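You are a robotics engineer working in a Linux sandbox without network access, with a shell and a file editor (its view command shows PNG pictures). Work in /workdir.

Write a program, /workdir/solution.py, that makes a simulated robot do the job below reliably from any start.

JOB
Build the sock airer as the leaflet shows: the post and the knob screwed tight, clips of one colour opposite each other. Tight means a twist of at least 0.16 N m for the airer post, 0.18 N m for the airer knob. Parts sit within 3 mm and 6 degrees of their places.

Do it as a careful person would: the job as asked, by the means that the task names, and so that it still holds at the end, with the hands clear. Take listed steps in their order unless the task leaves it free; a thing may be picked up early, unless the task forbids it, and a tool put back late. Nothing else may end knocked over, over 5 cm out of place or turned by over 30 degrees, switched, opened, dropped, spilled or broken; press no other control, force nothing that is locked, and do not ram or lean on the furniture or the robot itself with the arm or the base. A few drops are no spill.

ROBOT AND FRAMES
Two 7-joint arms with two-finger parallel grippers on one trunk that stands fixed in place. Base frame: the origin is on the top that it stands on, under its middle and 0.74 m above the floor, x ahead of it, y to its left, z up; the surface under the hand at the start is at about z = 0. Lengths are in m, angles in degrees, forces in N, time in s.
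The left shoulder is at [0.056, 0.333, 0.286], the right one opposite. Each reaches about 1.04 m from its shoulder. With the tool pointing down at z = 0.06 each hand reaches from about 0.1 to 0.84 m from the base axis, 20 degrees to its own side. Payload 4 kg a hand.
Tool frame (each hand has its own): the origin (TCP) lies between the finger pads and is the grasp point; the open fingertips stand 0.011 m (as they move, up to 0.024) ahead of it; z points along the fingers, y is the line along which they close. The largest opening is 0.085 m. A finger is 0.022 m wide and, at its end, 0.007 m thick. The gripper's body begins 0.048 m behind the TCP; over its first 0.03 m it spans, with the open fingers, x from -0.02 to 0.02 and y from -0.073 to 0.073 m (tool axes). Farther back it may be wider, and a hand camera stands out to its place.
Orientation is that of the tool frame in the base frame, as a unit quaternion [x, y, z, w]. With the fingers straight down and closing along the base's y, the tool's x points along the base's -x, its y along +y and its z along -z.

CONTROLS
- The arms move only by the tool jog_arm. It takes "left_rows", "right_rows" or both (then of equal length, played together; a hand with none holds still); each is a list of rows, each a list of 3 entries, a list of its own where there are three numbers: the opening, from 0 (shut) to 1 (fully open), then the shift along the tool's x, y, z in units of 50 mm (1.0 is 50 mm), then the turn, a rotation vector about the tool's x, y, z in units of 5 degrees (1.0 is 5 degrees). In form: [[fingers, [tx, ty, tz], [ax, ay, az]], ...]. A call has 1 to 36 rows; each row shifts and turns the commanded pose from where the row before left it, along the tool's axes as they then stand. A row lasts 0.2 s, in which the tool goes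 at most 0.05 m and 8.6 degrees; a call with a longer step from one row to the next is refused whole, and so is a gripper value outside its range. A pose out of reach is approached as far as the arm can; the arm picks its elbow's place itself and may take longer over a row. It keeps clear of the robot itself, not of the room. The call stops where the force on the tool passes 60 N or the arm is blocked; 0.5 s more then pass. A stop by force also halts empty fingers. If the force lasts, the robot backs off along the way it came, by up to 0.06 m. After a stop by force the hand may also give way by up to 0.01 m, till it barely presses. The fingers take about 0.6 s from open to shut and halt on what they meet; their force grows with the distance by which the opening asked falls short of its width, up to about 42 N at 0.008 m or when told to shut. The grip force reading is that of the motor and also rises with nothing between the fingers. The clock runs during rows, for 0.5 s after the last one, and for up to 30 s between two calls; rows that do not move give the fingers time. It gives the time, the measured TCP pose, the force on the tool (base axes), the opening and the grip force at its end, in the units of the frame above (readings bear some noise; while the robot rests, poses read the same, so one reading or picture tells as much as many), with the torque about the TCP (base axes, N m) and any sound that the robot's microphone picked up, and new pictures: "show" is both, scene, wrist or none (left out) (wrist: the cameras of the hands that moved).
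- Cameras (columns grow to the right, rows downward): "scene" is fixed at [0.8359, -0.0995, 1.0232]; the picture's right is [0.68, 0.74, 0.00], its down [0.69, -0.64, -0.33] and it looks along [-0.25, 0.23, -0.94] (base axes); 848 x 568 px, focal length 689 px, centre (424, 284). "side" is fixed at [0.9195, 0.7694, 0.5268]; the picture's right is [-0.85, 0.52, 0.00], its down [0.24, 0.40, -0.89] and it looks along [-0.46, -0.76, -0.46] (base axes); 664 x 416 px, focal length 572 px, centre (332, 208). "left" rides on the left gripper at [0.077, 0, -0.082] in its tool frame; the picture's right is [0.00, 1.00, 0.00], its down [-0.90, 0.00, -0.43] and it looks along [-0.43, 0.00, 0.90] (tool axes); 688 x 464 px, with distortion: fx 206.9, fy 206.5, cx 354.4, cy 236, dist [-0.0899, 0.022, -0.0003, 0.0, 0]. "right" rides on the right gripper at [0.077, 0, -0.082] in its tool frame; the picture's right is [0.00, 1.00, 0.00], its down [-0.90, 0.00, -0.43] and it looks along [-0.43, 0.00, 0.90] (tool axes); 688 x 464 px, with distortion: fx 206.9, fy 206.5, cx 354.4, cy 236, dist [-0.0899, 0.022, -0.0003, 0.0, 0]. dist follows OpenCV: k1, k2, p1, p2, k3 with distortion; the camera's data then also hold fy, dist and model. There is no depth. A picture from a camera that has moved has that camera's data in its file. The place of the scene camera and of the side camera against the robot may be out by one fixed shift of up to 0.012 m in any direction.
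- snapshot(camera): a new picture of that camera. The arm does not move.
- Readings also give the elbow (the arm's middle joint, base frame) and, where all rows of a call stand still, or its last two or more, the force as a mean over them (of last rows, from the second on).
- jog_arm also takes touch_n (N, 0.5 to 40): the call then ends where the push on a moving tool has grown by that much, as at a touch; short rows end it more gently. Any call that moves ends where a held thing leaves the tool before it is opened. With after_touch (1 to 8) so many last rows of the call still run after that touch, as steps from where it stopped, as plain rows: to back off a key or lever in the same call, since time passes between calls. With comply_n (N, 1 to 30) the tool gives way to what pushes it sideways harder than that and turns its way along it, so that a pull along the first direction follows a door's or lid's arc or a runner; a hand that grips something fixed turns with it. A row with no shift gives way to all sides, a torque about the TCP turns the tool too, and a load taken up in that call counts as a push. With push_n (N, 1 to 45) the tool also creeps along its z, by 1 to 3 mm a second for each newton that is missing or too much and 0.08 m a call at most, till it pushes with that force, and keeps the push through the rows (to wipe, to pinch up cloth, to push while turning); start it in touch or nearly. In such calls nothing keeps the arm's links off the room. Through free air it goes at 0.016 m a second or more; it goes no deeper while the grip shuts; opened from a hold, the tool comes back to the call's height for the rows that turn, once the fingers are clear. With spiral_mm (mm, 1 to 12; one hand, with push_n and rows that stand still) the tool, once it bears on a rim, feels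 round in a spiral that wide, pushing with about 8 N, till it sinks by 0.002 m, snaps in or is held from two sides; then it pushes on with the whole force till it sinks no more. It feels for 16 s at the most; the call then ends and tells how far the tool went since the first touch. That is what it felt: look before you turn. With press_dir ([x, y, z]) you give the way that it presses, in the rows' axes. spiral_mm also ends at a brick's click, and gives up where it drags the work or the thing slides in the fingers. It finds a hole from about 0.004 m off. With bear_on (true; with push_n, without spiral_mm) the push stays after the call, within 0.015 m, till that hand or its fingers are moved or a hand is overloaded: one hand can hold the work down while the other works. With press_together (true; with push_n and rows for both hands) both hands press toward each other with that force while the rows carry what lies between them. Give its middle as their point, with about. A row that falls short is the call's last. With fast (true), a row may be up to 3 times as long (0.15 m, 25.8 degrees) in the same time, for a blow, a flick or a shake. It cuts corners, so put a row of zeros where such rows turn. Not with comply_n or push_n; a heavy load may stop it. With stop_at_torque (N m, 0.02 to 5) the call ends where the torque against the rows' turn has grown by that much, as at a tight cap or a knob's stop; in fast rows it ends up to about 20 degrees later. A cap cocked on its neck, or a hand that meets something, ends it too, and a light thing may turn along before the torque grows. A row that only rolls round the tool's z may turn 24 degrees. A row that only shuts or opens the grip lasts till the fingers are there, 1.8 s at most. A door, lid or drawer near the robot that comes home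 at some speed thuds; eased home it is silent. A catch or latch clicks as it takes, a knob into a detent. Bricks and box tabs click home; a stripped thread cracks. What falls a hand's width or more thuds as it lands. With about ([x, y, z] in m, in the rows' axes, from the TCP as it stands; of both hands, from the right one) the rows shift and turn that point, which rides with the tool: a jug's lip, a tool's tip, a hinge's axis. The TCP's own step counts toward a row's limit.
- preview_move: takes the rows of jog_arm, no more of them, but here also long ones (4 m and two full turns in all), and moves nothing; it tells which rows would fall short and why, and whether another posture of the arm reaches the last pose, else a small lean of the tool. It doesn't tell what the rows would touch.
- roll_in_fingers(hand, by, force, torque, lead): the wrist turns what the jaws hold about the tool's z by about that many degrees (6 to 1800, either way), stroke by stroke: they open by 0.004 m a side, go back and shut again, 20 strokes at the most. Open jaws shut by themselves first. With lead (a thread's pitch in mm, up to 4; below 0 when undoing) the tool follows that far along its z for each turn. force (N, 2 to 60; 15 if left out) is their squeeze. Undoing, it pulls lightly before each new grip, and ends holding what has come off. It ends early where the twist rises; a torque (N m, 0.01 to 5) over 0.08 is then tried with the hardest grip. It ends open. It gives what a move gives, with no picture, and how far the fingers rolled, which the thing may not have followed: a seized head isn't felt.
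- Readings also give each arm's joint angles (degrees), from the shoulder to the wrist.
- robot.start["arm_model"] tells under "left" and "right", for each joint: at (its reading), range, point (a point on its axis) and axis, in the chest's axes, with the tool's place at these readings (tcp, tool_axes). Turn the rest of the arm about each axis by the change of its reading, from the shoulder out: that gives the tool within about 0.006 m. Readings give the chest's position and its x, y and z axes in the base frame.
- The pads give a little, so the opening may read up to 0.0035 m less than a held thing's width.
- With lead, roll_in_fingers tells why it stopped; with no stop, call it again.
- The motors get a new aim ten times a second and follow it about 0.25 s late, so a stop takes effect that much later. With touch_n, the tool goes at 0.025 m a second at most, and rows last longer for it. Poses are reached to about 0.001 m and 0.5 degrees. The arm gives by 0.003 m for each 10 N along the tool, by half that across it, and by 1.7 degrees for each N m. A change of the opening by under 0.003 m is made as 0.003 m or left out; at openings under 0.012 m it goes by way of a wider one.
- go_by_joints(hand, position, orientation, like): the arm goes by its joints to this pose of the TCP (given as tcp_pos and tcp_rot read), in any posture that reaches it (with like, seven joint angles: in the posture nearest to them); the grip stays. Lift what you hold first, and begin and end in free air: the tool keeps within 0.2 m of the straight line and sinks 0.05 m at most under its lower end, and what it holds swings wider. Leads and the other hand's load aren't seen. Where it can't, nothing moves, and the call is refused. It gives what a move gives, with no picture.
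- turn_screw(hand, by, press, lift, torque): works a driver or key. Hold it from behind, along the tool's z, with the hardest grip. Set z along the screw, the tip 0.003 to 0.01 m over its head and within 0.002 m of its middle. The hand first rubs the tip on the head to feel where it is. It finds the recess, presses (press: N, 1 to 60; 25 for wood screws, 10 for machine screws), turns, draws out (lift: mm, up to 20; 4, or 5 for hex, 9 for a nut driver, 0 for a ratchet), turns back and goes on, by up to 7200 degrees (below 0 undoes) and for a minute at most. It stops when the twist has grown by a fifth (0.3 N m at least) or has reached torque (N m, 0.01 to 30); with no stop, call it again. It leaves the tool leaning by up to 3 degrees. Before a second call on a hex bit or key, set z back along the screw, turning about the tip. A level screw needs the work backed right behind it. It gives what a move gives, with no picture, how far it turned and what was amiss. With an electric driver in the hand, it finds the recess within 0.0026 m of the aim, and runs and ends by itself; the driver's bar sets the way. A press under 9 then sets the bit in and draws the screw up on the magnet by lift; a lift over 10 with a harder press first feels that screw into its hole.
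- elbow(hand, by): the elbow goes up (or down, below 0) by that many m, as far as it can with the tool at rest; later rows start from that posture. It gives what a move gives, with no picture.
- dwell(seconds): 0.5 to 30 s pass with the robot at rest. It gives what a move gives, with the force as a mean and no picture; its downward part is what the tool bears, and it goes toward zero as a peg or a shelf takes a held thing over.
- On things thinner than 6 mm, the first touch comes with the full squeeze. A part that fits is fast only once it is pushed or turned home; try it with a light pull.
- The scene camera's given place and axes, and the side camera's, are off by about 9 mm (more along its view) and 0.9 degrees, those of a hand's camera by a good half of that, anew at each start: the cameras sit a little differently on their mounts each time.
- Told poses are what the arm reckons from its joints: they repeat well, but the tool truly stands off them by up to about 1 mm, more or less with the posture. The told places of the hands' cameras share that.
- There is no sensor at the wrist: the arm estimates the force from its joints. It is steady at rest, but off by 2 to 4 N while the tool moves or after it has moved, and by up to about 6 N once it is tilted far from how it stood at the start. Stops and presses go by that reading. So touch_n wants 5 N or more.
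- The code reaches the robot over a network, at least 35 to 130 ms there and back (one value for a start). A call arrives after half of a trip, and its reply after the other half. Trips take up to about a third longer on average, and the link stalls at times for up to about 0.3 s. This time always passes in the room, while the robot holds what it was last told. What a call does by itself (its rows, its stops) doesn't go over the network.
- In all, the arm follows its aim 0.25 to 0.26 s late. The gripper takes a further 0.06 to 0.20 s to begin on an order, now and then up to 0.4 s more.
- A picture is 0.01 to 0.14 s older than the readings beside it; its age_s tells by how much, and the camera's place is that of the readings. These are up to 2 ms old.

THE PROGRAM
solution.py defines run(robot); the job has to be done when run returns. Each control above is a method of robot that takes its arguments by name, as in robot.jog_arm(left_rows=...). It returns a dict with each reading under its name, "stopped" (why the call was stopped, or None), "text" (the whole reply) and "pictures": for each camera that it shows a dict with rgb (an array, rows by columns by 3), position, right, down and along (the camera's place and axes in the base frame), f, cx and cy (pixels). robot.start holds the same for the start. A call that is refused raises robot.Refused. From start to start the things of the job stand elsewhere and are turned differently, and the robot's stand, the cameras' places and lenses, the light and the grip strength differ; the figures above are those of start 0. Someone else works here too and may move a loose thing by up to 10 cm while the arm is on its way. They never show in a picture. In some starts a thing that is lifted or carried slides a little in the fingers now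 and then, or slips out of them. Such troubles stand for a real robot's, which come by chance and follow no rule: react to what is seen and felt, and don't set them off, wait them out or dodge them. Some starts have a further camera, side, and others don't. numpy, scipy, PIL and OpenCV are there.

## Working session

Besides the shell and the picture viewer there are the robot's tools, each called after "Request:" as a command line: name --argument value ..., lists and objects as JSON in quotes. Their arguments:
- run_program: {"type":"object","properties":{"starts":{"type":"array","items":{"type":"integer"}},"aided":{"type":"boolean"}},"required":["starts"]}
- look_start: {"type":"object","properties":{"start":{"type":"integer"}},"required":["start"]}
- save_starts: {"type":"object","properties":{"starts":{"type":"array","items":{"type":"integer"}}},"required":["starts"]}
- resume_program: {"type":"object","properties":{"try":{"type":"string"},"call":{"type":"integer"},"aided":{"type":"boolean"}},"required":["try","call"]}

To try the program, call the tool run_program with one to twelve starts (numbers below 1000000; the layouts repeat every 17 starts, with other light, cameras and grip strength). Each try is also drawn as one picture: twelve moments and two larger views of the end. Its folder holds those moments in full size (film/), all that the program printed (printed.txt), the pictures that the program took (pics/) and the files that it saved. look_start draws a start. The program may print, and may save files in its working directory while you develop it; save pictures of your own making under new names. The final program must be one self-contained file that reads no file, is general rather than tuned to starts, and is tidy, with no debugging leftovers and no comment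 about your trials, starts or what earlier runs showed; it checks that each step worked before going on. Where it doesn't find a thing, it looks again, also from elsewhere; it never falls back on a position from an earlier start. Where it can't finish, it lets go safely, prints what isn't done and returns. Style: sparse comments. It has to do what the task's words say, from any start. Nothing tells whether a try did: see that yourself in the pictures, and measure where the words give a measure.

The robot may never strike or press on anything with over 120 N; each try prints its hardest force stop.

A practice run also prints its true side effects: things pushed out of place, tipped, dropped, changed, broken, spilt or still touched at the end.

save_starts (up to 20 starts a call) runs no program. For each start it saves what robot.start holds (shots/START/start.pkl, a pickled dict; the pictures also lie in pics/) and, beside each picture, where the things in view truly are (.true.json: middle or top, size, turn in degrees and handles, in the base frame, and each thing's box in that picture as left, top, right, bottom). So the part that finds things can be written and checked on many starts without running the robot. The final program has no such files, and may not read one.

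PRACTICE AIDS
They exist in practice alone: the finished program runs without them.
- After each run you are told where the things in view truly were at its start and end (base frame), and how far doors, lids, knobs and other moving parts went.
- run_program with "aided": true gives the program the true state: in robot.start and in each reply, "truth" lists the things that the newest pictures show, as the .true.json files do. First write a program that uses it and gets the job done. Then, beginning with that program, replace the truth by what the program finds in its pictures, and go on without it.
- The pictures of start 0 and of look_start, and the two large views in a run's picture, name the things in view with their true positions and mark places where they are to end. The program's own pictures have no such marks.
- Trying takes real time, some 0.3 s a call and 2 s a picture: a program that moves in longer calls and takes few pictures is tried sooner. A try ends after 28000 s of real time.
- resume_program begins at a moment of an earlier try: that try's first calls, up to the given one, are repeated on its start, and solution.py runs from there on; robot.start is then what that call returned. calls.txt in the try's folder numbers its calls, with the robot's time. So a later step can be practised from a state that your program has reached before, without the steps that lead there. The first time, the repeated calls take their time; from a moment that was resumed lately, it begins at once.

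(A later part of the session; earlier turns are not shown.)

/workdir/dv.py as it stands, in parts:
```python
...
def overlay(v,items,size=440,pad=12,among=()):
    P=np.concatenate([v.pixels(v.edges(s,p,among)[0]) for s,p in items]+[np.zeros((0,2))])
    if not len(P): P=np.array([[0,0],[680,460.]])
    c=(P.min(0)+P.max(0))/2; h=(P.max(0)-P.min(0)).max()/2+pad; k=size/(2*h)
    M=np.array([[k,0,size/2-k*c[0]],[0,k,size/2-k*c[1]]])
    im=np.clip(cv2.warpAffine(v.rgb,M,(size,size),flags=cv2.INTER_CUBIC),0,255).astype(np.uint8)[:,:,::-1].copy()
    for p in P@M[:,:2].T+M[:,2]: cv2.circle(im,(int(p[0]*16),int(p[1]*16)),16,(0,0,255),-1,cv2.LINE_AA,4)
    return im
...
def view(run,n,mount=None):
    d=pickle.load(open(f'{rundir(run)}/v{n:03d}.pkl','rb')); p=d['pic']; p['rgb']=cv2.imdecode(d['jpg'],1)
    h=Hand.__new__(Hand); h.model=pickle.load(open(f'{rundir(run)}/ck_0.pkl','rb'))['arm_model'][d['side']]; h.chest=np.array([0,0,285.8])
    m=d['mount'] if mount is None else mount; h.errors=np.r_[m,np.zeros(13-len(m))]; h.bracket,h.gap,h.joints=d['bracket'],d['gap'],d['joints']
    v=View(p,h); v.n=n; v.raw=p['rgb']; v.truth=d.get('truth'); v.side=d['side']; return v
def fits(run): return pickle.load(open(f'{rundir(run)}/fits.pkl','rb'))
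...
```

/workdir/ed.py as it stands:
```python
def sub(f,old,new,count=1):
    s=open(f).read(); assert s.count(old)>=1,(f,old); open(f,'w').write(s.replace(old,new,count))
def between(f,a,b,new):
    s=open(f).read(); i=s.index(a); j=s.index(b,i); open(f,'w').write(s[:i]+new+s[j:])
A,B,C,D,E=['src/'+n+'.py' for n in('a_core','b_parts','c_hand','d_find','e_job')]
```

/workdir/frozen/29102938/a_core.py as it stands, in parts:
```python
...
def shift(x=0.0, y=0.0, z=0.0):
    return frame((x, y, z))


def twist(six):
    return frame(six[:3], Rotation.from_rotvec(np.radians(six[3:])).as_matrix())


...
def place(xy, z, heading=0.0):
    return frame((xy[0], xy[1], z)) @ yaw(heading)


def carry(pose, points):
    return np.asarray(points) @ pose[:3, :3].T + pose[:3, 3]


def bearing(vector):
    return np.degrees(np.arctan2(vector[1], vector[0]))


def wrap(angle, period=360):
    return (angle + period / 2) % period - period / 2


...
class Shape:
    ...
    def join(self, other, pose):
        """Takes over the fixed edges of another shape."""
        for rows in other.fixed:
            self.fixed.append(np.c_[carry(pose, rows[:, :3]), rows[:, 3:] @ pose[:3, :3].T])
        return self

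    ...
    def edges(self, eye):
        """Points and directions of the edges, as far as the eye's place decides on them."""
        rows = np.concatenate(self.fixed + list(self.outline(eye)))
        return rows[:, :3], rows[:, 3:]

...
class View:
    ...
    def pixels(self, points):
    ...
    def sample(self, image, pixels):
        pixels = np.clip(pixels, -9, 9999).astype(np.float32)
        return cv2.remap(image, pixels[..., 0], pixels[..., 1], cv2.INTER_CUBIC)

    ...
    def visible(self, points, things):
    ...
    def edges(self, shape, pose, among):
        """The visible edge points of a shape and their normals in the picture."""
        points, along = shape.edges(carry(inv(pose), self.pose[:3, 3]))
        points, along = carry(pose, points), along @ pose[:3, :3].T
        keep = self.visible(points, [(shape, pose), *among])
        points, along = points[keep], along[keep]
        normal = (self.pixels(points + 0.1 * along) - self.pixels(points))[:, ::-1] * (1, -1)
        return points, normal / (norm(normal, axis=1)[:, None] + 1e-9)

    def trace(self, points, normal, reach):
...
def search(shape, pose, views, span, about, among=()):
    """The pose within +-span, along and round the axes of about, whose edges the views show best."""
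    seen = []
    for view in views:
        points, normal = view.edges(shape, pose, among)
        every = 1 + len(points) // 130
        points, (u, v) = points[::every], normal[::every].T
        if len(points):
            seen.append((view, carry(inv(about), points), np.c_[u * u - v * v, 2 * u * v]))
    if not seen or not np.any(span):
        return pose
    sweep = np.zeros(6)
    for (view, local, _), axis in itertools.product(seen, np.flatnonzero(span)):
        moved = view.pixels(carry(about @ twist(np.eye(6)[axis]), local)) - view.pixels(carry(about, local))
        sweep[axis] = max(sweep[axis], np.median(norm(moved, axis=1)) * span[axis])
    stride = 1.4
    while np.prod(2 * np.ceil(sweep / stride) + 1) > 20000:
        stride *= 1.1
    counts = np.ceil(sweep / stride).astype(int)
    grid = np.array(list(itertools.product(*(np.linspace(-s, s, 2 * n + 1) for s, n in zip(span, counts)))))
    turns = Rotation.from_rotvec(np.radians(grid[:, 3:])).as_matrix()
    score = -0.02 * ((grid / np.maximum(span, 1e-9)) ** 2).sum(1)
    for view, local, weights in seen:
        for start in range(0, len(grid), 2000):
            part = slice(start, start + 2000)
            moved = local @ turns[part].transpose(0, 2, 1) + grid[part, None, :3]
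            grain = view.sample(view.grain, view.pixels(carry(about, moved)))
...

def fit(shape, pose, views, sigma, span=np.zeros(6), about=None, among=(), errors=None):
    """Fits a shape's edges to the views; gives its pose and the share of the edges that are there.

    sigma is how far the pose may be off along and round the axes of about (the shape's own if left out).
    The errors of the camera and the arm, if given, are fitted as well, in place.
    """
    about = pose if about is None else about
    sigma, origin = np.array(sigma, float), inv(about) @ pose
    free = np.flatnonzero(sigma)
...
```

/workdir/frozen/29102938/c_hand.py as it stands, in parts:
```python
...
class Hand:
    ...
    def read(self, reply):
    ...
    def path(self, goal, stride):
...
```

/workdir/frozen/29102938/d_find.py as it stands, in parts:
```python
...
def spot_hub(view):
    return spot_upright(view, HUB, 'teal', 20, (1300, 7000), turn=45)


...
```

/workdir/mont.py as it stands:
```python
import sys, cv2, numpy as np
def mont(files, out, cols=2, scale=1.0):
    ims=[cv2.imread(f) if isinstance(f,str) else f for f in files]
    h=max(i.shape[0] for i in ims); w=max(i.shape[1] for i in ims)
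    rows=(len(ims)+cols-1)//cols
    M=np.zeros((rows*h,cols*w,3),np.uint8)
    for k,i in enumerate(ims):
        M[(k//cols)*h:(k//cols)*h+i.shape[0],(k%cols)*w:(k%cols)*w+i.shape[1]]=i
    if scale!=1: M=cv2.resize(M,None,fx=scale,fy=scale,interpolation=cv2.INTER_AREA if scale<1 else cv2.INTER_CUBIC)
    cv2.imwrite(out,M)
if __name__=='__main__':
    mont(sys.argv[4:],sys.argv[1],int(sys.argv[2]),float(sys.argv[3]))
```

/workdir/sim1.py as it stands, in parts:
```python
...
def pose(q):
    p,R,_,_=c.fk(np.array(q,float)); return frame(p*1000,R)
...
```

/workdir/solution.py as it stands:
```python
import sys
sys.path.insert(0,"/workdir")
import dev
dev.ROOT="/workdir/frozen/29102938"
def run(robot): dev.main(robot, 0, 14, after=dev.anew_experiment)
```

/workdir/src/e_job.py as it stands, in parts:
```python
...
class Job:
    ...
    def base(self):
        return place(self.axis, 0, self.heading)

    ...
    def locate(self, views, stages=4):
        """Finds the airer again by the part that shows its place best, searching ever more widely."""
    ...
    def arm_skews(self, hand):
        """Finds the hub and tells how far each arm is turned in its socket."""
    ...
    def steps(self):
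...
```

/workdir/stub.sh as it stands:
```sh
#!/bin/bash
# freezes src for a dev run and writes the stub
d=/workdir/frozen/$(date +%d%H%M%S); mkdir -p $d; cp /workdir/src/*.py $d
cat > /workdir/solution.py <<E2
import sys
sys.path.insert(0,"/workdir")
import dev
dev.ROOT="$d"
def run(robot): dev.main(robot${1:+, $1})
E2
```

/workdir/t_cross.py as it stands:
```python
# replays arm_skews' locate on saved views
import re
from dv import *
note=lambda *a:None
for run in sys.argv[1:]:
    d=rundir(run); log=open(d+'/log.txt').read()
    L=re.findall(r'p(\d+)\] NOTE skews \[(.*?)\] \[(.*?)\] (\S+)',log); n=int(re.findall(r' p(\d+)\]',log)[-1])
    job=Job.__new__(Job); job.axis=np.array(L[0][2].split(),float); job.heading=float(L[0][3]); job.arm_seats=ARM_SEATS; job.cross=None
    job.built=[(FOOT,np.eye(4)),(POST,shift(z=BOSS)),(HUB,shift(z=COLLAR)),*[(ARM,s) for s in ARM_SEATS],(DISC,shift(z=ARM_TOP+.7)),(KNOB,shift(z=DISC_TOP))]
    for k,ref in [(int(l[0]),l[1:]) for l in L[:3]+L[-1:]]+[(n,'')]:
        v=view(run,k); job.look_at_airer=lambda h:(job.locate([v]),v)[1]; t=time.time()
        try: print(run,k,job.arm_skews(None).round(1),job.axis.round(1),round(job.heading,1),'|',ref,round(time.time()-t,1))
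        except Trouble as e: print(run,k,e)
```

```bash
cd /workdir && sed -i 's/^note=lambda.*/import dv; dv.note=lambda *a:None/' t_cross.py && python3 t_cross.py 48.117 48.166 48.35
```

```text
48.117 84 [-0.1 -0.2 -0.1 -0.1] [442.5 118.9] 13.3 | ('-0.09 -0.18 -0.07 -0.11', '442.51 118.93', '13.27') 1.0
48.117 87 [-5.8 -0.6 -0.8 -3.2] [442.5 117.4] 4.6 | ('-5.81 -0.61 -0.87 -3.18', '442.47 117.35', '4.64') 3.0
48.117 88 [-6.3 -0.8 -0.8 -3.1] [442.5 117.3] 4.4 | ('-6.31 -0.81 -0.84 -3.12', '442.45 117.29', '4.40') 0.9
48.117 97 [-0.5 -0.6  0.5 -2.6] [442.5 117.4] 13.1 | ('-0.49 -0.56  0.53 -2.58', '442.52 117.38', '13.13') 2.3
48.117 99 the airer is not where it was
48.166 93 [-0.1 -0.1 -0.  -0.2] [531.4 -93.5] -0.1 | ('-0.1  -0.09 -0.03 -0.22', '531.46 -93.46', '-0.07') 0.5
48.166 96 [-3.1 -5.6  0.3 -2. ] [531.2 -93.1] -11.2 | ('-3.12 -5.59  0.31 -1.98', '531.2  -93.07', '-11.14') 2.0
48.166 97 [-3.5 -5.4  0.2 -2. ] [531.7 -94. ] -12.4 | ('-3.51 -5.45  0.16 -1.95', '531.67 -93.95', '-12.43') 0.6
48.166 109 [-3.  -4.2  0.4 -2. ] [531.6 -94.1] 14.6 | ('-3.02 -4.15  0.39 -2.  ', '531.65 -94.1 ', '14.58') 1.1
48.166 111 the airer is not where it was
48.35 85 [-0.   0.   0.  -0.1] [464.4 -35.7] -4.7 | ('-0.03  0.02  0.04 -0.14', '464.44 -35.74', '-4.69') 0.5
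48.35 88 [-0.2 -0.  -0.2 -0.3] [465.  -35.8] -4.7 | ('-0.19 -0.05 -0.17 -0.29', '464.96 -35.81', '-4.72') 0.5
48.35 89 [-1.5  0.1 -0.1 -0.2] [466.  -37.3] -7.0 | ('-1.53  0.09 -0.08 -0.18', '466.03 -37.36', '-7.03') 0.5
48.35 95 [-1.4 -0.5  0.1 -0.5] [467.2 -35.7] -9.4 | ('-1.43 -0.5   0.11 -0.47', '467.3  -35.68', '-9.43') 1.9
48.35 97 the airer is not where it was
```

```bash
cd /workdir && cat > /tmp/t.py <<'E'
import sys; sys.path.insert(0,'/workdir')
import dv
from dv import *
f0=dv.fit
def f(shape,pose,*a,**k):
    p,s=f0(shape,pose,*a,**k); print('  ',round(s,2),p[:3,3].round(1),round(bearing(p[:2,0]),1)); return p,s
dv.fit=f; dv.note=lambda *a:None
job=Job.__new__(Job); job.axis=np.array([442.5,117.4]); job.heading=13.; job.arm_seats=ARM_SEATS; job.cross=None
job.built=[(FOOT,np.eye(4)),(POST,shift(z=BOSS)),(HUB,shift(z=COLLAR)),*[(ARM,s) for s in ARM_SEATS],(DISC,shift(z=ARM_TOP+.7)),(KNOB,shift(z=DISC_TOP))]
v=view('48.117',99); job.look_at_airer=lambda h:(job.locate([v]),v)[1]
try: print(job.arm_skews(None))
except Trouble as e: print(e)
cv2.imwrite('view/a.png',overlay(v,[(job.cross,job.base())],700,40))
E
python3 /tmp/t.py
```

```text
   0.35 [442.9 116.9   0.3] 13.8
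   0.36 [442.9 116.9   0.3] 15.2
   0.36 [442.9 116.9   0.3] 2.0
   0.36 [442.9 116.9   0.3] 15.2
the airer is not where it was
```

View /workdir/view/a.png

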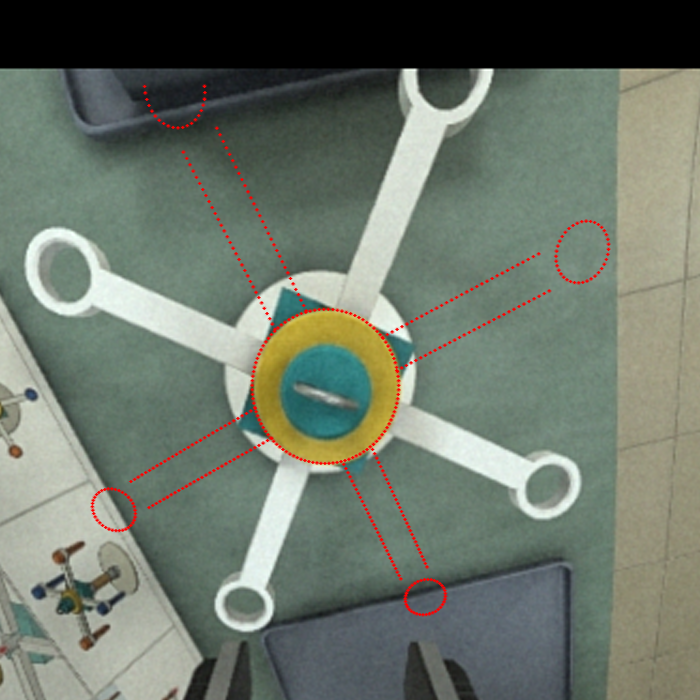

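```bash
cd /workdir
cat > t_turn.py <<'E'
# perception with the world turned about the thing: does finding depend on its heading?
import re,dv
from dv import *
from multiprocessing import Pool
dv.note=lambda *a:None
def turned(v,xy,a):
    T=place(xy,0,a)@inv(place(xy,0)); v.pose=T@v.pose; v.tool=T@v.tool; v.screens=[(s,T@p) for s,p in v.screens]; return v
def one(run):
    v=view(run,2); T=[x for x in v.truth if x['name']=='airer hub'][0]; xy=1000*np.array(T['centre'][:2]); out=[]
    for goal in range(0,90,9):
        w=turned(view(run,2),xy,wrap(goal-T['yaw'],90)); p=spot_hub(w)
        out.append('--' if not p else f"{wrap(bearing(p[0][:2,0])-goal,90):.0f}")
    return f"{run} yaw {wrap(T['yaw'],90):.0f}: "+' '.join(out)
if __name__=='__main__':
    with Pool(6) as P: print('\n'.join(P.map(one,[f'46.{s}' for s in range(160,172)])))
E
nproc; time python3 t_turn.py
```

```text
2
46.160 yaw -24: -0 -0 -0 -0 -0 -- -0 -0 -0 -0
46.161 yaw 4: 1 1 1 1 1 -- 1 1 1 1
46.162 yaw 18: -1 -1 -1 -1 -1 -- -1 -1 -1 -1
46.163 yaw 14: -0 -0 -0 -0 -0 -0 -0 -0 -0 -0
46.164 yaw -3: -1 -1 -1 -1 -1 -1 -1 -1 -1 -1
46.165 yaw 1: 1 1 1 1 1 1 1 1 1 1
46.166 yaw 6: -0 -0 -0 -0 -0 -- -0 -0 -0 -0
46.167 yaw 0: -0 -0 -0 -0 -0 -- -0 -0 -0 -0
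46.168 yaw -11: 0 0 0 0 0 -- 0 0 0 0
46.169 yaw 41: -0 -0 -0 -0 -0 -- -0 -0 -0 -0
46.170 yaw -22: 0 0 0 0 0 -- 0 0 0 0
46.171 yaw -2: -1 -1 -1 -1 -1 -1 -1 -1 -1 -1
real	0m29.561s
user	0m41.871s
sys	0m1.684s
```

```bash
cd /workdir && python3 - <<'E'
from ed import *
sub(A,'''        """The visible edge points of a shape and their normals in the picture."""
        points, along = shape.edges(carry(inv(pose), self.pose[:3, 3]))
        points, along = carry(pose, points), along @ pose[:3, :3].T
        keep = self.visible(points, [(shape, pose), *among])
        points, along = points[keep], along[keep]
        normal = (self.pixels(points + 0.1 * along) - self.pixels(points))[:, ::-1] * (1, -1)
        return points, normal / (norm(normal, axis=1)[:, None] + 1e-9)
''','''        """The visible edge points of a shape, and the directions of the edges there."""
        points, along = shape.edges(carry(inv(pose), self.pose[:3, 3]))
        points, along = carry(pose, points), along @ pose[:3, :3].T
        keep = self.visible(points, [(shape, pose), *among])
        return points[keep], along[keep]

    def normals(self, points, along):
        normal = (self.pixels(points + 0.1 * along) - self.pixels(points))[..., ::-1] * (1, -1)
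        return normal / (norm(normal, axis=-1, keepdims=True) + 1e-9)
''')
sub(A,'''        points, normal = view.edges(shape, pose, among)
        every = 1 + len(points) // 130
        points, (u, v) = points[::every], normal[::every].T
        if len(points):
            seen.append((view, carry(inv(about), points), np.c_[u * u - v * v, 2 * u * v]))
''','''        points, along = view.edges(shape, pose, among)
        every = 1 + len(points) // 130
        if len(points):
            seen.append((view, carry(inv(about), points[::every]), along[::every] @ about[:3, :3]))
''')
between(A,"    counts = np.ceil(sweep / stride)","def fit(shape",'''    steps = [np.linspace(-s, s, 2 * n + 1) for s, n in zip(span, np.ceil(sweep / stride).astype(int))]
    shifts, found = np.array(list(itertools.product(*steps[:3]))), []
    for turn in itertools.product(*steps[3:]):
        turned, grid = about @ twist([0, 0, 0, *turn]), np.c_[shifts, np.tile(turn, (len(shifts), 1))]
        score = -0.02 * ((grid / np.maximum(span, 1e-9)) ** 2).sum(1)
        for view, local, along in seen:
            points = carry(turned, local)
            u, v = view.normals(points, along @ turned[:3, :3].T).T
            grain = view.sample(view.grain, view.pixels(points + (shifts @ about[:3, :3].T)[:, None]))
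            score += (grain * np.c_[u * u - v * v, 2 * u * v]).sum((1, 2)) / sum(len(s[1]) for s in seen)
        found.append((score.max(), grid[score.argmax()]))
    return about @ twist(max(found, key=lambda item: item[0])[1]) @ inv(about) @ pose


''')
sub(A,'''            points, normal = view.edges(shape, pose, among)
            if len(points):
''','''            points, along = view.edges(shape, pose, among)
            if len(points):
                normal = view.normals(points, along)
''')
E
sed -i 's/Pool(6)/Pool(2)/' t_turn.py; time python3 t_turn.py; python3 t_cross.py 48.117 48.166 48.35; grep -n "edges(" dv.py src/*.py | cut -c1-140
```

```text
46.160 yaw -24: -0 -0 -0 -0 -0 -0 -0 -0 -0 -0
46.161 yaw 4: 1 1 1 1 1 1 1 1 1 1
46.162 yaw 18: -1 -1 -1 -1 -1 -1 -1 -1 -1 -1
46.163 yaw 14: -0 -0 -0 -0 -0 -0 -0 -0 -0 -0
46.164 yaw -3: -1 -1 -1 -1 -1 -1 -1 -1 -1 -1
46.165 yaw 1: 1 1 1 1 1 1 1 1 1 1
46.166 yaw 6: -0 -0 -0 -0 -0 -0 -0 -0 -0 -0
46.167 yaw 0: -0 -0 -0 -0 -0 -0 -0 -0 -0 -0
46.168 yaw -11: 0 0 0 0 0 0 0 0 0 0
46.169 yaw 41: -0 -0 -0 -0 -0 -0 -0 -0 -0 -0
46.170 yaw -22: 0 0 0 0 0 0 0 0 0 0
46.171 yaw -2: -1 -1 -1 -1 -1 -1 -1 -1 -1 -1
48.117 84 [-0.1 -0.2 -0.1 -0.1] [442.5 118.9] 13.3 | ('-0.09 -0.18 -0.07 -0.11', '442.51 118.93', '13.27') 0.7
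48.117 87 [-5.8 -0.6 -0.8 -3.2] [442.5 117.4] 4.6 | ('-5.81 -0.61 -0.87 -3.18', '442.47 117.35', '4.64') 2.1
48.117 88 [-6.3 -0.8 -0.8 -3.1] [442.5 117.3] 4.4 | ('-6.31 -0.81 -0.84 -3.12', '442.45 117.29', '4.40') 0.5
48.117 97 [-0.5 -0.6  0.5 -2.6] [442.5 117.4] 13.1 | ('-0.49 -0.56  0.53 -2.58', '442.52 117.38', '13.13') 1.7
48.117 99 [-0.5 -0.7  0.4 -2.6] [442.4 117.8] 53.8 |  1.0
48.166 93 [-0.1 -0.1 -0.  -0.2] [531.4 -93.5] -0.1 | ('-0.1  -0.09 -0.03 -0.22', '531.46 -93.46', '-0.07') 0.5
48.166 96 [-3.1 -5.6  0.3 -2. ] [531.2 -93.1] -11.2 | ('-3.12 -5.59  0.31 -1.98', '531.2  -93.07', '-11.14') 1.5
48.166 97 [-3.5 -5.4  0.2 -2. ] [531.7 -94. ] -12.4 | ('-3.51 -5.45  0.16 -1.95', '531.67 -93.95', '-12.43') 0.5
48.166 109 [-3.  -4.2  0.4 -2. ] [531.6 -94.1] 14.6 | ('-3.02 -4.15  0.39 -2.  ', '531.65 -94.1 ', '14.58') 1.1
48.166 111 [-2.9 -4.4  0.4 -2.1] [531.8 -94.5] 56.0 |  1.0
48.35 85 [-0.   0.   0.  -0.1] [464.4 -35.7] -4.7 | ('-0.03  0.02  0.04 -0.14', '464.44 -35.74', '-4.69') 0.5
48.35 88 [-0.2 -0.  -0.2 -0.3] [465.  -35.8] -4.7 | ('-0.19 -0.05 -0.17 -0.29', '464.96 -35.81', '-4.72') 0.5
48.35 89 [-1.5  0.1 -0.1 -0.2] [466.  -37.3] -7.0 | ('-1.53  0.09 -0.08 -0.18', '466.03 -37.36', '-7.03') 0.5
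48.35 95 [-1.4 -0.5  0.1 -0.5] [467.2 -35.7] -9.4 | ('-1.43 -0.5   0.11 -0.47', '467.3  -35.68', '-9.43') 1.6
48.35 97 [-1.4 -0.5  0.1 -0.4] [467.1 -35.7] 31.8 |  1.1
dv.py:11:    P=np.concatenate([v.pixels(v.edges(s,p,among)[0]) for s,p in items]+[np.zeros((0,2))])
dv.py:21:        P,N=v.edges(shape,pose,among)
src/a_core.py:144:    def edges(self, eye):
src/a_core.py:282:    def edges(self, shape, pose, among):
src/a_core.py:284:        points, along = shape.edges(carry(inv(pose), self.pose[:3, 3]))
src/a_core.py:322:        points, along = view.edges(shape, pose, among)
src/a_core.py:378:            points, along = view.edges(shape, pose, among)
src/e_job.py:51:        points = np.concatenate([carry(pose, shape.edges(np.array([0, 0, 999]))[0]) for shape, pose in self.standing()])
real	0m21.046s
user	0m36.264s
sys	0m1.043s
```

```bash
cd /workdir && python3 - <<'E'
from ed import *
sub(A,'''    shifts, found = np.array(list(itertools.product(*steps[:3]))), []
    for turn in itertools.product(*steps[3:]):
''','''    every_shift, found = np.array(list(itertools.product(*steps[:3]))), []
    for shifts, *turn in itertools.product(np.array_split(every_shift, 1 + len(every_shift) // 2000), *steps[3:]):
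''')
sub('dv.py',"P,N=v.edges(shape,pose,among)","P,N=v.edges(shape,pose,among); N=v.normals(P,N)")
E
cat t_rail.py; cat t_spot.py; cat t_lay.py | head -30
```

```text
from dv import *
def rail(w,r,L):
    s=Shape()
    for side in(-1,1): s.line((-L,w*side,66),(L,w*side,66)).ring(r,66,56*side).ring(11.3,78.5,56*side)
    return s
data=[]
for d in sorted(glob.glob('runs/03[467]_start*')):
    run=d[5:8]+'.'+d.split('start')[1]
    try: F=fits(run)
    except: continue
    for n,vs,p,s,_ in F:
        if n=='CAP' and s>.5:
            v=view(run,vs[0]); T=[t for t in v.truth if 'clip' in t['name'] and 'centre' in t and norm(np.array(t['centre'][:2])*1000-p[:2,3])<6]
            if T: data.append((run,v,p,T[0]['yaw']))
print(len(data))
for w,r,L in((21.5,10,70),(21,10,45),(22,10,45)):
    S=rail(w,r,L); E=[]; t=time.time()
    for run,v,p,y in data:
        q,s=fit(S,place(p[:2,3],p[2,3]),[v],(0.5,0.5,0,0,0,90),(0,0,0,0,0,90))
        E.append((wrap(bearing(q[:2,0])+90-y,180),s))
    E=np.array(E); print(w,r,L,'mean %.2f sd %.2f max %.1f'%(E[:,0].mean(),E[:,0].std(),abs(E[:,0]).max()),'support',np.percentile(E[:,1],[0,10,50,100]),(time.time()-t)/len(data),[(data[i][0],data[i][1].n,E[i].round(1)) for i in np.flatnonzero(abs(E[:,0])>1.5)])
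from dv import *
I=pickle.load(open('index.pkl','rb'))
def ev(what,name,spot,sel,mid,tol=6):
    n=miss=false=none=0
    for i in I:
        if not sel(i): continue
        v=view(i['run'],i['n']); T=[c for nm,c,_ in i['truth'] if nm==name and c[2]<100]
        if not T: continue
        P=[carry(p,mid)[:2] for p in spot(v)]
        f=[p for p in P if min(norm(p-c[:2]) for c in T)>tol]; m=[c for c in T if not any(norm(p-c[:2])<=tol for p in P)]
        n+=1; miss+=bool(m); false+=bool(f); none+=len(m)==len(T)
        if f or len(m)==len(T): print('  ',what,i['run'],i['n'],'false',f,'missed',len(m),'of',len(T))
    print(what,'views',n,'some missed',miss,'none found',none,'false',false)
high=lambda i:abs(i['cam'][2]-312)<14
if 'clip' in sys.argv:
  for col in('orange','blue'): ev(col,col+' sock clip',lambda v:spot_clips(v,col),lambda i:i['side']=='left' and high(i) and i['cam'][1]>150 and 'clip' in i['step'],(0,0,0))
if 'arm' in sys.argv: ev('arm','airer arm',lambda v:spot_arms(v,[]),lambda i:i['side']=='left' and high(i) and i['cam'][1]>150 and 'arm' in i['step'],(46.5,0,0))
R=lambda i:i['side']=='right' and high(i) and i['cam'][1]<-150
if 'hub' in sys.argv: ev('hub','airer hub',spot_hub,R,(0,0,0),12)
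if 'disc' in sys.argv: ev('disc','lock disc',spot_disc,R,(0,0,0),12)
if 'knob' in sys.argv: ev('knob','airer knob',lambda v:spot_knob(v,[]),lambda i:R(i) and 'finding' not in i['step'],(0,0,19),12)
if 'post' in sys.argv: ev('post','airer post',lambda v:spot_post(v)[:1],lambda i:R(i) and 'post' in i['step'],(0,0,72),12)
from dv import *
from lay import truth
ims=[]
for k in (0,5,6,9,10,11,12,14,16):
    s=pickle.load(open(f'shots/{k}/start.pkl','rb')); p=s['pictures']['scene']
    v=View(p,np.eye(4),0,np.zeros(6)); v.rgb=p['rgb'].astype(np.float32)
    x,y=np.meshgrid(np.arange(680,330,-1.25),np.arange(180,-520,-1.25),indexing='ij')
    im=np.clip(v.sample(v.rgb,v.pixels(np.dstack([x,y,15+0*x]))),0,255).astype(np.uint8)[:,:,::-1].copy()
    cv2.putText(im,str(k),(4,20),0,.7,(0,255,255),2); ims.append(im)
mont(ims,'view/a.png',3)
```

```bash
cd /workdir && cat > t_reg.py <<'E'
# old vs new perception on saved views
import glob,sys,pickle,re,time,cv2,numpy as np
from multiprocessing import Pool
def load(root):
    G={'note':lambda *a:None}
    for f in sorted(glob.glob(root+'/[a-z]_*.py')): exec(compile(open(f).read(),f,'exec'),G)
    return G
OLD,NEW=load(sys.argv[1]),load('src')
def view(G,d,n):
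    s=pickle.load(open(f'{d}/v{n:03d}.pkl','rb')); p=s['pic']; p['rgb']=cv2.imdecode(s['jpg'],1)
    h=G['Hand'].__new__(G['Hand']); h.model=pickle.load(open(f'{d}/ck_0.pkl','rb'))['arm_model'][s['side']]; h.chest=np.array([0,0,285.8])
    h.errors=s['mount']; h.bracket,h.gap,h.joints=s['bracket'],s['gap'],s['joints']; return G['View'](p,h)
def one(d):
    log=open(d+'/log.txt').read(); st={m[2]:int(m[1]) for m in re.finditer(r' p(\d+)\] STEP \d+ (.*)',log)}; F=pickle.load(open(d+'/fits.pkl','rb')); out=[]
    jobs=[('post',st['setting the post on the foot']+2,lambda G,v:G['spot_post'](v)[:1]),('hub',st['setting the hub']+1,lambda G,v:G['spot_hub'](v)[:1]),
          ('arms',st['setting arm 1']+1,lambda G,v:sorted(G['spot_arms'](v,[]),key=lambda p:p[0,3]))]
    for name,vs,p,s,p0 in F:
        if name=='RAIL': jobs.append(('rail',vs[0],lambda G,v,p0=p0:[G['fit'](G['RAIL'],p0,[v],(.5,.5,0,0,0,90),(0,0,0,0,0,90))[0]]))
    for name,n,f in jobs:
        r=[]
        for G in(OLD,NEW):
            v=view(G,d,n); t=time.time(); r.append((f(G,v),time.time()-t))
        if len(r[0][0])!=len(r[1][0]): out.append(f'{name} {len(r[0][0])}!={len(r[1][0])}'); continue
        e=max([np.abs(OLD['untwist'](np.linalg.inv(a)@b)).max() for a,b in zip(r[0][0],r[1][0])]+[0]); out.append(f'{name} {e:.1f} ({r[0][1]:.1f} {r[1][1]:.1f})')
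    return d[5:]+' '+' '.join(out)
if __name__=='__main__':
    with Pool(2) as P: print('\n'.join(P.map(one,sorted(glob.glob(f'runs/{sys.argv[2]}_start*')))))
E
python3 t_reg.py src_v9 046
```

```text
046_start160 post 0.0 (0.1 0.1) hub 0.0 (0.1 0.1) arms 0.0 (0.9 0.6) rail 0.0 (0.1 0.1) rail 0.0 (0.1 0.1) rail 0.0 (0.1 0.1) rail 0.0 (0.1 0.1)
046_start161 post 0.0 (0.5 0.3) hub 0.0 (0.3 0.4) arms 0.0 (0.6 0.6) rail 0.0 (0.1 0.1) rail 0.0 (0.1 0.1) rail 0.0 (0.1 0.1) rail 0.0 (0.1 0.1)
046_start162 post 0.0 (0.7 0.4) hub 0.0 (0.3 0.2) arms 0.0 (0.5 0.6) rail 0.0 (0.1 0.1) rail 0.0 (0.1 0.1) rail 0.0 (0.1 0.1) rail 0.0 (0.1 0.1)
046_start163 post 0.0 (0.3 0.3) hub 0.0 (0.5 0.8) arms 0.0 (1.0 0.5) rail 0.0 (0.1 0.1) rail 0.0 (0.1 0.1) rail 0.0 (0.1 0.1) rail 0.0 (0.1 0.1)
046_start164 post 0.0 (0.3 0.3) hub 0.0 (0.2 0.1) arms 0.0 (1.3 1.1) rail 0.0 (0.1 0.2) rail 0.0 (0.1 0.1) rail 0.0 (0.2 0.2) rail 0.0 (0.1 0.2)
046_start165 post 0.0 (0.5 0.3) hub 0.0 (0.2 0.2) arms 0.0 (0.3 0.2) rail 0.0 (0.1 0.1) rail 0.0 (0.1 0.1) rail 0.0 (0.1 0.2) rail 0.0 (0.1 0.1)
046_start166 post 1.5 (0.8 0.7) hub 0.0 (0.3 0.4) arms 0.0 (0.9 0.9) rail 0.0 (0.1 0.2) rail 0.0 (0.1 0.1) rail 0.0 (0.1 0.1) rail 0.0 (0.1 0.1)
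046_start167 post 0.0 (0.3 0.3) hub 0.0 (0.2 0.2) arms 0.0 (1.2 1.3) rail 0.0 (0.1 0.2) rail 0.0 (0.1 0.2) rail 0.0 (0.1 0.1) rail 0.0 (0.1 0.1)
046_start168 post 0.0 (0.3 0.3) hub 0.0 (0.3 0.3) arms 0.0 (1.0 0.6) rail 0.0 (0.1 0.2) rail 0.0 (0.1 0.1) rail 0.0 (0.1 0.1) rail 0.0 (0.1 0.2)
046_start169 post 0.0 (0.4 0.4) hub 0.0 (0.2 0.1) arms 0.0 (0.5 0.5) rail 0.0 (0.1 0.1) rail 0.0 (0.1 0.1) rail 0.0 (0.1 0.1) rail 0.0 (0.1 0.1)
046_start170 post 0.0 (0.7 0.8) hub 0.0 (0.3 0.1) arms 0.0 (0.5 0.5) rail 0.0 (0.1 0.1) rail 0.0 (0.1 0.1) rail 0.0 (0.1 0.1) rail 0.0 (0.1 0.1)
046_start171 post 0.0 (0.3 0.3) hub 0.0 (0.1 0.1) arms 0.0 (0.5 0.5) rail 0.0 (0.1 0.1) rail 0.0 (0.1 0.1) rail 0.0 (0.1 0.1) rail 0.0 (0.1 0.1)
```

```bash
cd /workdir && ./stub.sh "0, 14, after=dev.anew_experiment"
```

```text
(no output)
```

Request:
run_program --starts '[302,117,166,7,28,110]' --aided true

```text
start 302: the program ran to its end; ended at 1330 s after 740 calls; force stops 0; side effects: none; picture: runs/049_start302/film.png
truly, at the start (base frame, m): airer foot middle [0.528, -0.095, 0.021], turned 163.0 degrees; airer hub middle [0.499, -0.369, 0.014], turned -84.0 degrees; airer arm middle [0.621, 0.138, 0.07], turned 99.0 degrees; orange sock clip middle [0.606, 0.238, 0.047], turned 99.0 degrees; airer arm middle [0.566, 0.13, 0.07], turned 99.0 degrees; blue sock clip middle [0.495, 0.222, 0.047], turned 99.0 degrees; airer arm middle [0.511, 0.121, 0.07], turned 99.0 degrees; orange sock clip middle [0.551, 0.23, 0.047], turned 99.0 degrees; airer arm middle [0.455, 0.113, 0.07], turned 99.0 degrees; blue sock clip middle [0.44, 0.213, 0.047], turned 99.0 degrees; lock disc middle [0.586, -0.329, 0.009], turned 98.0 degrees; airer post middle [0.554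, -0.462, 0.019], turned 3.0 degrees; airer knob middle [0.6, -0.428, 0.023], turned 98.0 degrees; airer arm tray middle [0.532, 0.166, 0.037], turned 99.0 degrees; sock airer leaflet middle [0.223, 0.0, 0.133], turned 93.0 degrees; airer post tray middle [0.534, -0.388, 0.009], turned 98.0 degrees
truly, at the end (base frame, m): airer foot middle [0.527, -0.096, 0.021], turned 157.0 degrees; airer hub middle [0.528, -0.096, 0.128], turned -96.0 degrees; airer arm middle [0.535, -0.032, 0.134], turned 84.0 degrees; orange sock clip middle [0.606, 0.238, 0.047], turned 99.0 degrees; airer arm middle [0.464, -0.089, 0.134], turned 173.0 degrees; blue sock clip middle [0.495, 0.222, 0.047], turned 99.0 degrees; airer arm middle [0.521, -0.16, 0.134], turned -96.0 degrees; orange sock clip middle [0.551, 0.23, 0.047], turned 99.0 degrees; airer arm middle [0.592, -0.103, 0.134], turned -6.0 degrees; blue sock clip middle [0.44, 0.213, 0.047], turned 99.0 degrees; lock disc middle [0.527, -0.095, 0.153], turned 125.0 degrees; airer post middle [0.527, -0.096, 0.1], turned -76.0 degrees; airer knob middle [0.527, -0.096, 0.177], turned 111.0 degrees; blue pyjama top middle [0.496, 0.679, 0.035], its own corners (two of the hem, then the upper outer ends) [[0.472, 0.739, 0.001], [0.519, 0.688, 0.001], [0.485, 0.573, 0.001], [0.457, 0.654, 0.001]], the middle of its top edge [0.474, 0.663, 0.077], 17% lying open; airer post tray middle [0.534, -0.388, 0.009], turned 98.0 degrees; airer arm tray middle [0.532, 0.166, 0.037], turned 99.0 degrees

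start 117: the program ran to its end; ended at 1355 s after 773 calls; force stops 0; side effects: none; picture: runs/049_start117/film.png
truly, at the start (base frame, m): airer foot middle [0.441, 0.117, 0.021], turned 54.0 degrees; airer hub middle [0.401, -0.16, 0.014], turned -11.0 degrees; airer arm middle [0.566, 0.33, 0.07], turned 84.0 degrees; orange sock clip middle [0.577, 0.431, 0.047], turned 84.0 degrees; airer arm middle [0.51, 0.336, 0.07], turned 84.0 degrees; blue sock clip middle [0.465, 0.443, 0.047], turned 84.0 degrees; airer arm middle [0.455, 0.342, 0.07], turned 84.0 degrees; orange sock clip middle [0.521, 0.437, 0.047], turned 84.0 degrees; airer arm middle [0.399, 0.348, 0.07], turned 84.0 degrees; blue sock clip middle [0.41, 0.448, 0.047], turned 84.0 degrees; lock disc middle [0.504, -0.135, 0.009], turned -107.0 degrees; airer post middle [0.475, -0.2, 0.019], turned -136.0 degrees; airer knob middle [0.534, -0.225, 0.023], turned 90.0 degrees; sock airer leaflet middle [0.175, 0.02, 0.133], turned 95.0 degrees; airer arm tray middle [0.487, 0.38, 0.037], turned 84.0 degrees; airer post tray middle [0.474, -0.175, 0.009], turned 90.0 degrees
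truly, at the end (base frame, m): airer foot middle [0.443, 0.117, 0.021], turned 50.0 degrees; airer hub middle [0.444, 0.117, 0.128], turned 9.0 degrees; airer arm middle [0.434, 0.181, 0.134], turned 98.0 degrees; orange sock clip middle [0.577, 0.431, 0.047], turned 84.0 degrees; airer arm middle [0.38, 0.108, 0.134], turned -172.0 degrees; blue sock clip middle [0.465, 0.443, 0.047], turned 84.0 degrees; airer arm middle [0.454, 0.054, 0.134], turned -81.0 degrees; orange sock clip middle [0.521, 0.437, 0.047], turned 84.0 degrees; airer arm middle [0.507, 0.126, 0.134], turned 8.0 degrees; blue sock clip middle [0.41, 0.448, 0.047], turned 84.0 degrees; lock disc middle [0.443, 0.118, 0.153], turned -86.0 degrees; airer post middle [0.443, 0.117, 0.1], turned -73.0 degrees; airer knob middle [0.443, 0.117, 0.177], turned 98.0 degrees; airer arm tray middle [0.487, 0.38, 0.037], turned 84.0 degrees; sock airer leaflet middle [0.175, 0.02, 0.133], turned 95.0 degrees; airer post tray middle [0.475, -0.176, 0.009], turned 90.0 degrees

start 166: the program ran to its end; ended at 1249 s after 691 calls; force stops 0; side effects: none; picture: runs/049_start166/film.png
truly, at the start (base frame, m): airer foot middle [0.528, -0.095, 0.021], turned 163.0 degrees; airer hub middle [0.499, -0.369, 0.014], turned -84.0 degrees; airer arm middle [0.621, 0.138, 0.07], turned 99.0 degrees; orange sock clip middle [0.606, 0.239, 0.047], turned 99.0 degrees; airer arm middle [0.566, 0.13, 0.07], turned 99.0 degrees; blue sock clip middle [0.495, 0.222, 0.047], turned 99.0 degrees; airer arm middle [0.51, 0.122, 0.07], turned 99.0 degrees; orange sock clip middle [0.551, 0.23, 0.047], turned 99.0 degrees; airer arm middle [0.455, 0.113, 0.07], turned 99.0 degrees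; blue sock clip middle [0.44, 0.213, 0.047], turned 99.0 degrees; lock disc middle [0.586, -0.329, 0.009], turned 98.0 degrees; airer post middle [0.554, -0.462, 0.019], turned 3.0 degrees; airer knob middle [0.601, -0.428, 0.023], turned 98.0 degrees; airer arm tray middle [0.532, 0.167, 0.037], turned 99.0 degrees; sock airer leaflet middle [0.223, 0.0, 0.133], turned 93.0 degrees; airer post tray middle [0.534, -0.387, 0.009], turned 98.0 degrees
truly, at the end (base frame, m): airer foot middle [0.529, -0.095, 0.021], turned 162.0 degrees; airer hub middle [0.529, -0.095, 0.128], turned -96.0 degrees; airer arm middle [0.536, -0.03, 0.134], turned 83.0 degrees; orange sock clip middle [0.606, 0.238, 0.047], turned 99.0 degrees; airer arm middle [0.465, -0.088, 0.134], turned 174.0 degrees; blue sock clip middle [0.495, 0.222, 0.047], turned 99.0 degrees; airer arm middle [0.523, -0.159, 0.134], turned -96.0 degrees; orange sock clip middle [0.551, 0.23, 0.047], turned 99.0 degrees; airer arm middle [0.593, -0.101, 0.134], turned -6.0 degrees; blue sock clip middle [0.44, 0.213, 0.047], turned 99.0 degrees; lock disc middle [0.529, -0.094, 0.153], turned 125.0 degrees; airer post middle [0.529, -0.095, 0.1], turned -72.0 degrees; airer knob middle [0.529, -0.095, 0.177], turned 114.0 degrees; blue pyjama top middle [0.496, 0.679, 0.035], its own corners (two of the hem, then the upper outer ends) [[0.472, 0.739, 0.001], [0.519, 0.688, 0.001], [0.485, 0.573, 0.001], [0.457, 0.654, 0.001]], the middle of its top edge [0.474, 0.663, 0.077], 17% lying open; airer post tray middle [0.534, -0.387, 0.009], turned 98.0 degrees; airer arm tray middle [0.532, 0.167, 0.037], turned 99.0 degrees

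start 7: the program ran to its end; ended at 1617 s after 884 calls; force stops 0; side effects: none; picture: runs/049_start7/film.png
truly, at the start (base frame, m): airer foot middle [0.488, 0.015, 0.021], turned 64.0 degrees; airer hub middle [0.481, -0.253, 0.014], turned 66.0 degrees; airer arm middle [0.593, 0.223, 0.07], turned 80.0 degrees; orange sock clip middle [0.61, 0.323, 0.047], turned 80.0 degrees; airer arm middle [0.538, 0.232, 0.07], turned 80.0 degrees; blue sock clip middle [0.5, 0.342, 0.047], turned 80.0 degrees; airer arm middle [0.483, 0.242, 0.07], turned 80.0 degrees; orange sock clip middle [0.555, 0.332, 0.047], turned 80.0 degrees; airer arm middle [0.428, 0.251, 0.07], turned 80.0 degrees; blue sock clip middle [0.445, 0.351, 0.047], turned 80.0 degrees; lock disc middle [0.597, -0.243, 0.009], turned 96.0 degrees; airer post middle [0.449, -0.325, 0.076], turned 90.0 degrees; airer knob middle [0.577, -0.301, 0.019], turned 101.0 degrees; sock airer leaflet middle [0.205, -0.011, 0.133], turned 78.0 degrees; airer arm tray middle [0.518, 0.278, 0.037], turned 80.0 degrees; airer post tray middle [0.524, -0.275, 0.009], turned 90.0 degrees
truly, at the end (base frame, m): airer foot middle [0.488, 0.017, 0.021], turned 60.0 degrees; airer hub middle [0.487, 0.017, 0.128], turned 99.0 degrees; airer arm middle [0.481, 0.081, 0.134], turned 95.0 degrees; orange sock clip middle [0.61, 0.323, 0.047], turned 80.0 degrees; airer arm middle [0.423, 0.007, 0.134], turned -172.0 degrees; blue sock clip middle [0.5, 0.342, 0.047], turned 80.0 degrees; airer arm middle [0.496, -0.047, 0.134], turned -82.0 degrees; orange sock clip middle [0.555, 0.332, 0.047], turned 80.0 degrees; airer arm middle [0.551, 0.025, 0.134], turned 8.0 degrees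; blue sock clip middle [0.445, 0.351, 0.047], turned 80.0 degrees; lock disc middle [0.488, 0.017, 0.153], turned 134.0 degrees; airer post middle [0.488, 0.017, 0.1], turned 132.0 degrees; airer knob middle [0.488, 0.017, 0.177], turned -124.0 degrees; sock airer leaflet middle [0.205, -0.011, 0.133], turned 78.0 degrees; airer arm tray middle [0.517, 0.278, 0.037], turned 80.0 degrees; airer post tray middle [0.524, -0.275, 0.009], turned 90.0 degrees

start 28: the program ran to its end; ended at 1313 s after 733 calls; force stops 0; side effects: none; picture: runs/049_start28/film.png
truly, at the start (base frame, m): airer foot middle [0.507, -0.031, 0.021], turned -9.0 degrees; airer hub middle [0.493, -0.303, 0.014], turned -3.0 degrees; airer arm middle [0.608, 0.184, 0.07], turned 90.0 degrees; orange sock clip middle [0.608, 0.285, 0.047], turned 90.0 degrees; airer arm middle [0.552, 0.184, 0.07], turned 90.0 degrees; blue sock clip middle [0.496, 0.285, 0.047], turned 90.0 degrees; airer arm middle [0.496, 0.184, 0.07], turned 90.0 degrees; orange sock clip middle [0.552, 0.285, 0.047], turned 90.0 degrees; airer arm middle [0.44, 0.184, 0.07], turned 90.0 degrees; blue sock clip middle [0.44, 0.285, 0.047], turned 90.0 degrees; lock disc middle [0.592, -0.281, 0.009], turned 93.0 degrees; airer post middle [0.447, -0.367, 0.019], turned 64.0 degrees; airer knob middle [0.598, -0.38, 0.023], turned 93.0 degrees; sock airer leaflet middle [0.217, -0.048, 0.133], turned 86.0 degrees; airer arm tray middle [0.524, 0.225, 0.037], turned 90.0 degrees; airer post tray middle [0.535, -0.334, 0.009], turned 93.0 degrees
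truly, at the end (base frame, m): airer foot middle [0.508, -0.03, 0.021], turned -16.0 degrees; airer hub middle [0.508, -0.03, 0.128], turned 1.0 degrees; airer arm middle [0.508, 0.035, 0.134], turned 90.0 degrees; orange sock clip middle [0.608, 0.285, 0.047], turned 90.0 degrees; airer arm middle [0.444, -0.029, 0.134], turned 179.0 degrees; blue sock clip middle [0.496, 0.285, 0.047], turned 90.0 degrees; airer arm middle [0.51, -0.095, 0.134], turned -88.0 degrees; orange sock clip middle [0.552, 0.285, 0.047], turned 90.0 degrees; airer arm middle [0.572, -0.029, 0.134], turned 1.0 degrees; blue sock clip middle [0.44, 0.285, 0.047], turned 90.0 degrees; lock disc middle [0.509, -0.031, 0.153], turned 126.0 degrees; airer post middle [0.508, -0.03, 0.1], turned -65.0 degrees; airer knob middle [0.508, -0.03, 0.177], turned 98.0 degrees; airer post tray middle [0.535, -0.334, 0.009], turned 93.0 degrees; sock airer leaflet middle [0.217, -0.048, 0.133], turned 86.0 degrees; blue pyjama top middle [0.496, 0.729, 0.035], its own corners (two of the hem, then the upper outer ends) [[0.472, 0.789, 0.001], [0.519, 0.738, 0.001], [0.485, 0.623, 0.001], [0.457, 0.704, 0.001]], the middle of its top edge [0.474, 0.713, 0.077], 17% lying open

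start 110: the program ran to its end; ended at 1321 s after 713 calls; force stops 0; side effects: none; picture: runs/049_start110/film.png
truly, at the start (base frame, m): airer foot middle [0.477, -0.005, 0.021], turned -97.0 degrees; airer hub middle [0.466, -0.261, 0.014], turned 94.0 degrees; airer arm middle [0.59, 0.219, 0.07], turned 80.0 degrees; orange sock clip middle [0.607, 0.319, 0.047], turned 80.0 degrees; airer arm middle [0.534, 0.229, 0.07], turned 80.0 degrees; blue sock clip middle [0.497, 0.338, 0.047], turned 80.0 degrees; airer arm middle [0.479, 0.239, 0.07], turned 80.0 degrees; orange sock clip middle [0.552, 0.329, 0.047], turned 80.0 degrees; airer arm middle [0.424, 0.248, 0.07], turned 80.0 degrees; blue sock clip middle [0.442, 0.348, 0.047], turned 80.0 degrees; lock disc middle [0.557, -0.243, 0.009], turned 116.0 degrees; airer post middle [0.504, -0.354, 0.019], turned 61.0 degrees; airer knob middle [0.609, -0.305, 0.019], turned 38.0 degrees; airer arm tray middle [0.514, 0.274, 0.037], turned 80.0 degrees; sock airer leaflet middle [0.214, -0.05, 0.133], turned 99.0 degrees; airer post tray middle [0.529, -0.306, 0.009], turned 94.0 degrees
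truly, at the end (base frame, m): airer foot middle [0.477, -0.005, 0.021], turned -97.0 degrees; airer hub middle [0.478, -0.005, 0.128], turned 90.0 degrees; airer arm middle [0.477, 0.06, 0.134], turned 91.0 degrees; orange sock clip middle [0.607, 0.319, 0.047], turned 80.0 degrees; airer arm middle [0.413, -0.005, 0.134], turned -180.0 degrees; blue sock clip middle [0.497, 0.338, 0.047], turned 80.0 degrees; airer arm middle [0.477, -0.07, 0.134], turned -91.0 degrees; orange sock clip middle [0.552, 0.329, 0.047], turned 80.0 degrees; airer arm middle [0.542, -0.005, 0.134], turned 1.0 degrees; blue sock clip middle [0.442, 0.348, 0.047], turned 80.0 degrees; lock disc middle [0.477, -0.006, 0.153], turned 135.0 degrees; airer post middle [0.477, -0.005, 0.1], turned -71.0 degrees; airer knob middle [0.477, -0.005, 0.177], turned -84.0 degrees; sock airer leaflet middle [0.214, -0.05, 0.133], turned 99.0 degrees; airer post tray middle [0.529, -0.306, 0.009], turned 94.0 degrees; airer arm tray middle [0.514, 0.274, 0.037], turned 80.0 degrees
```

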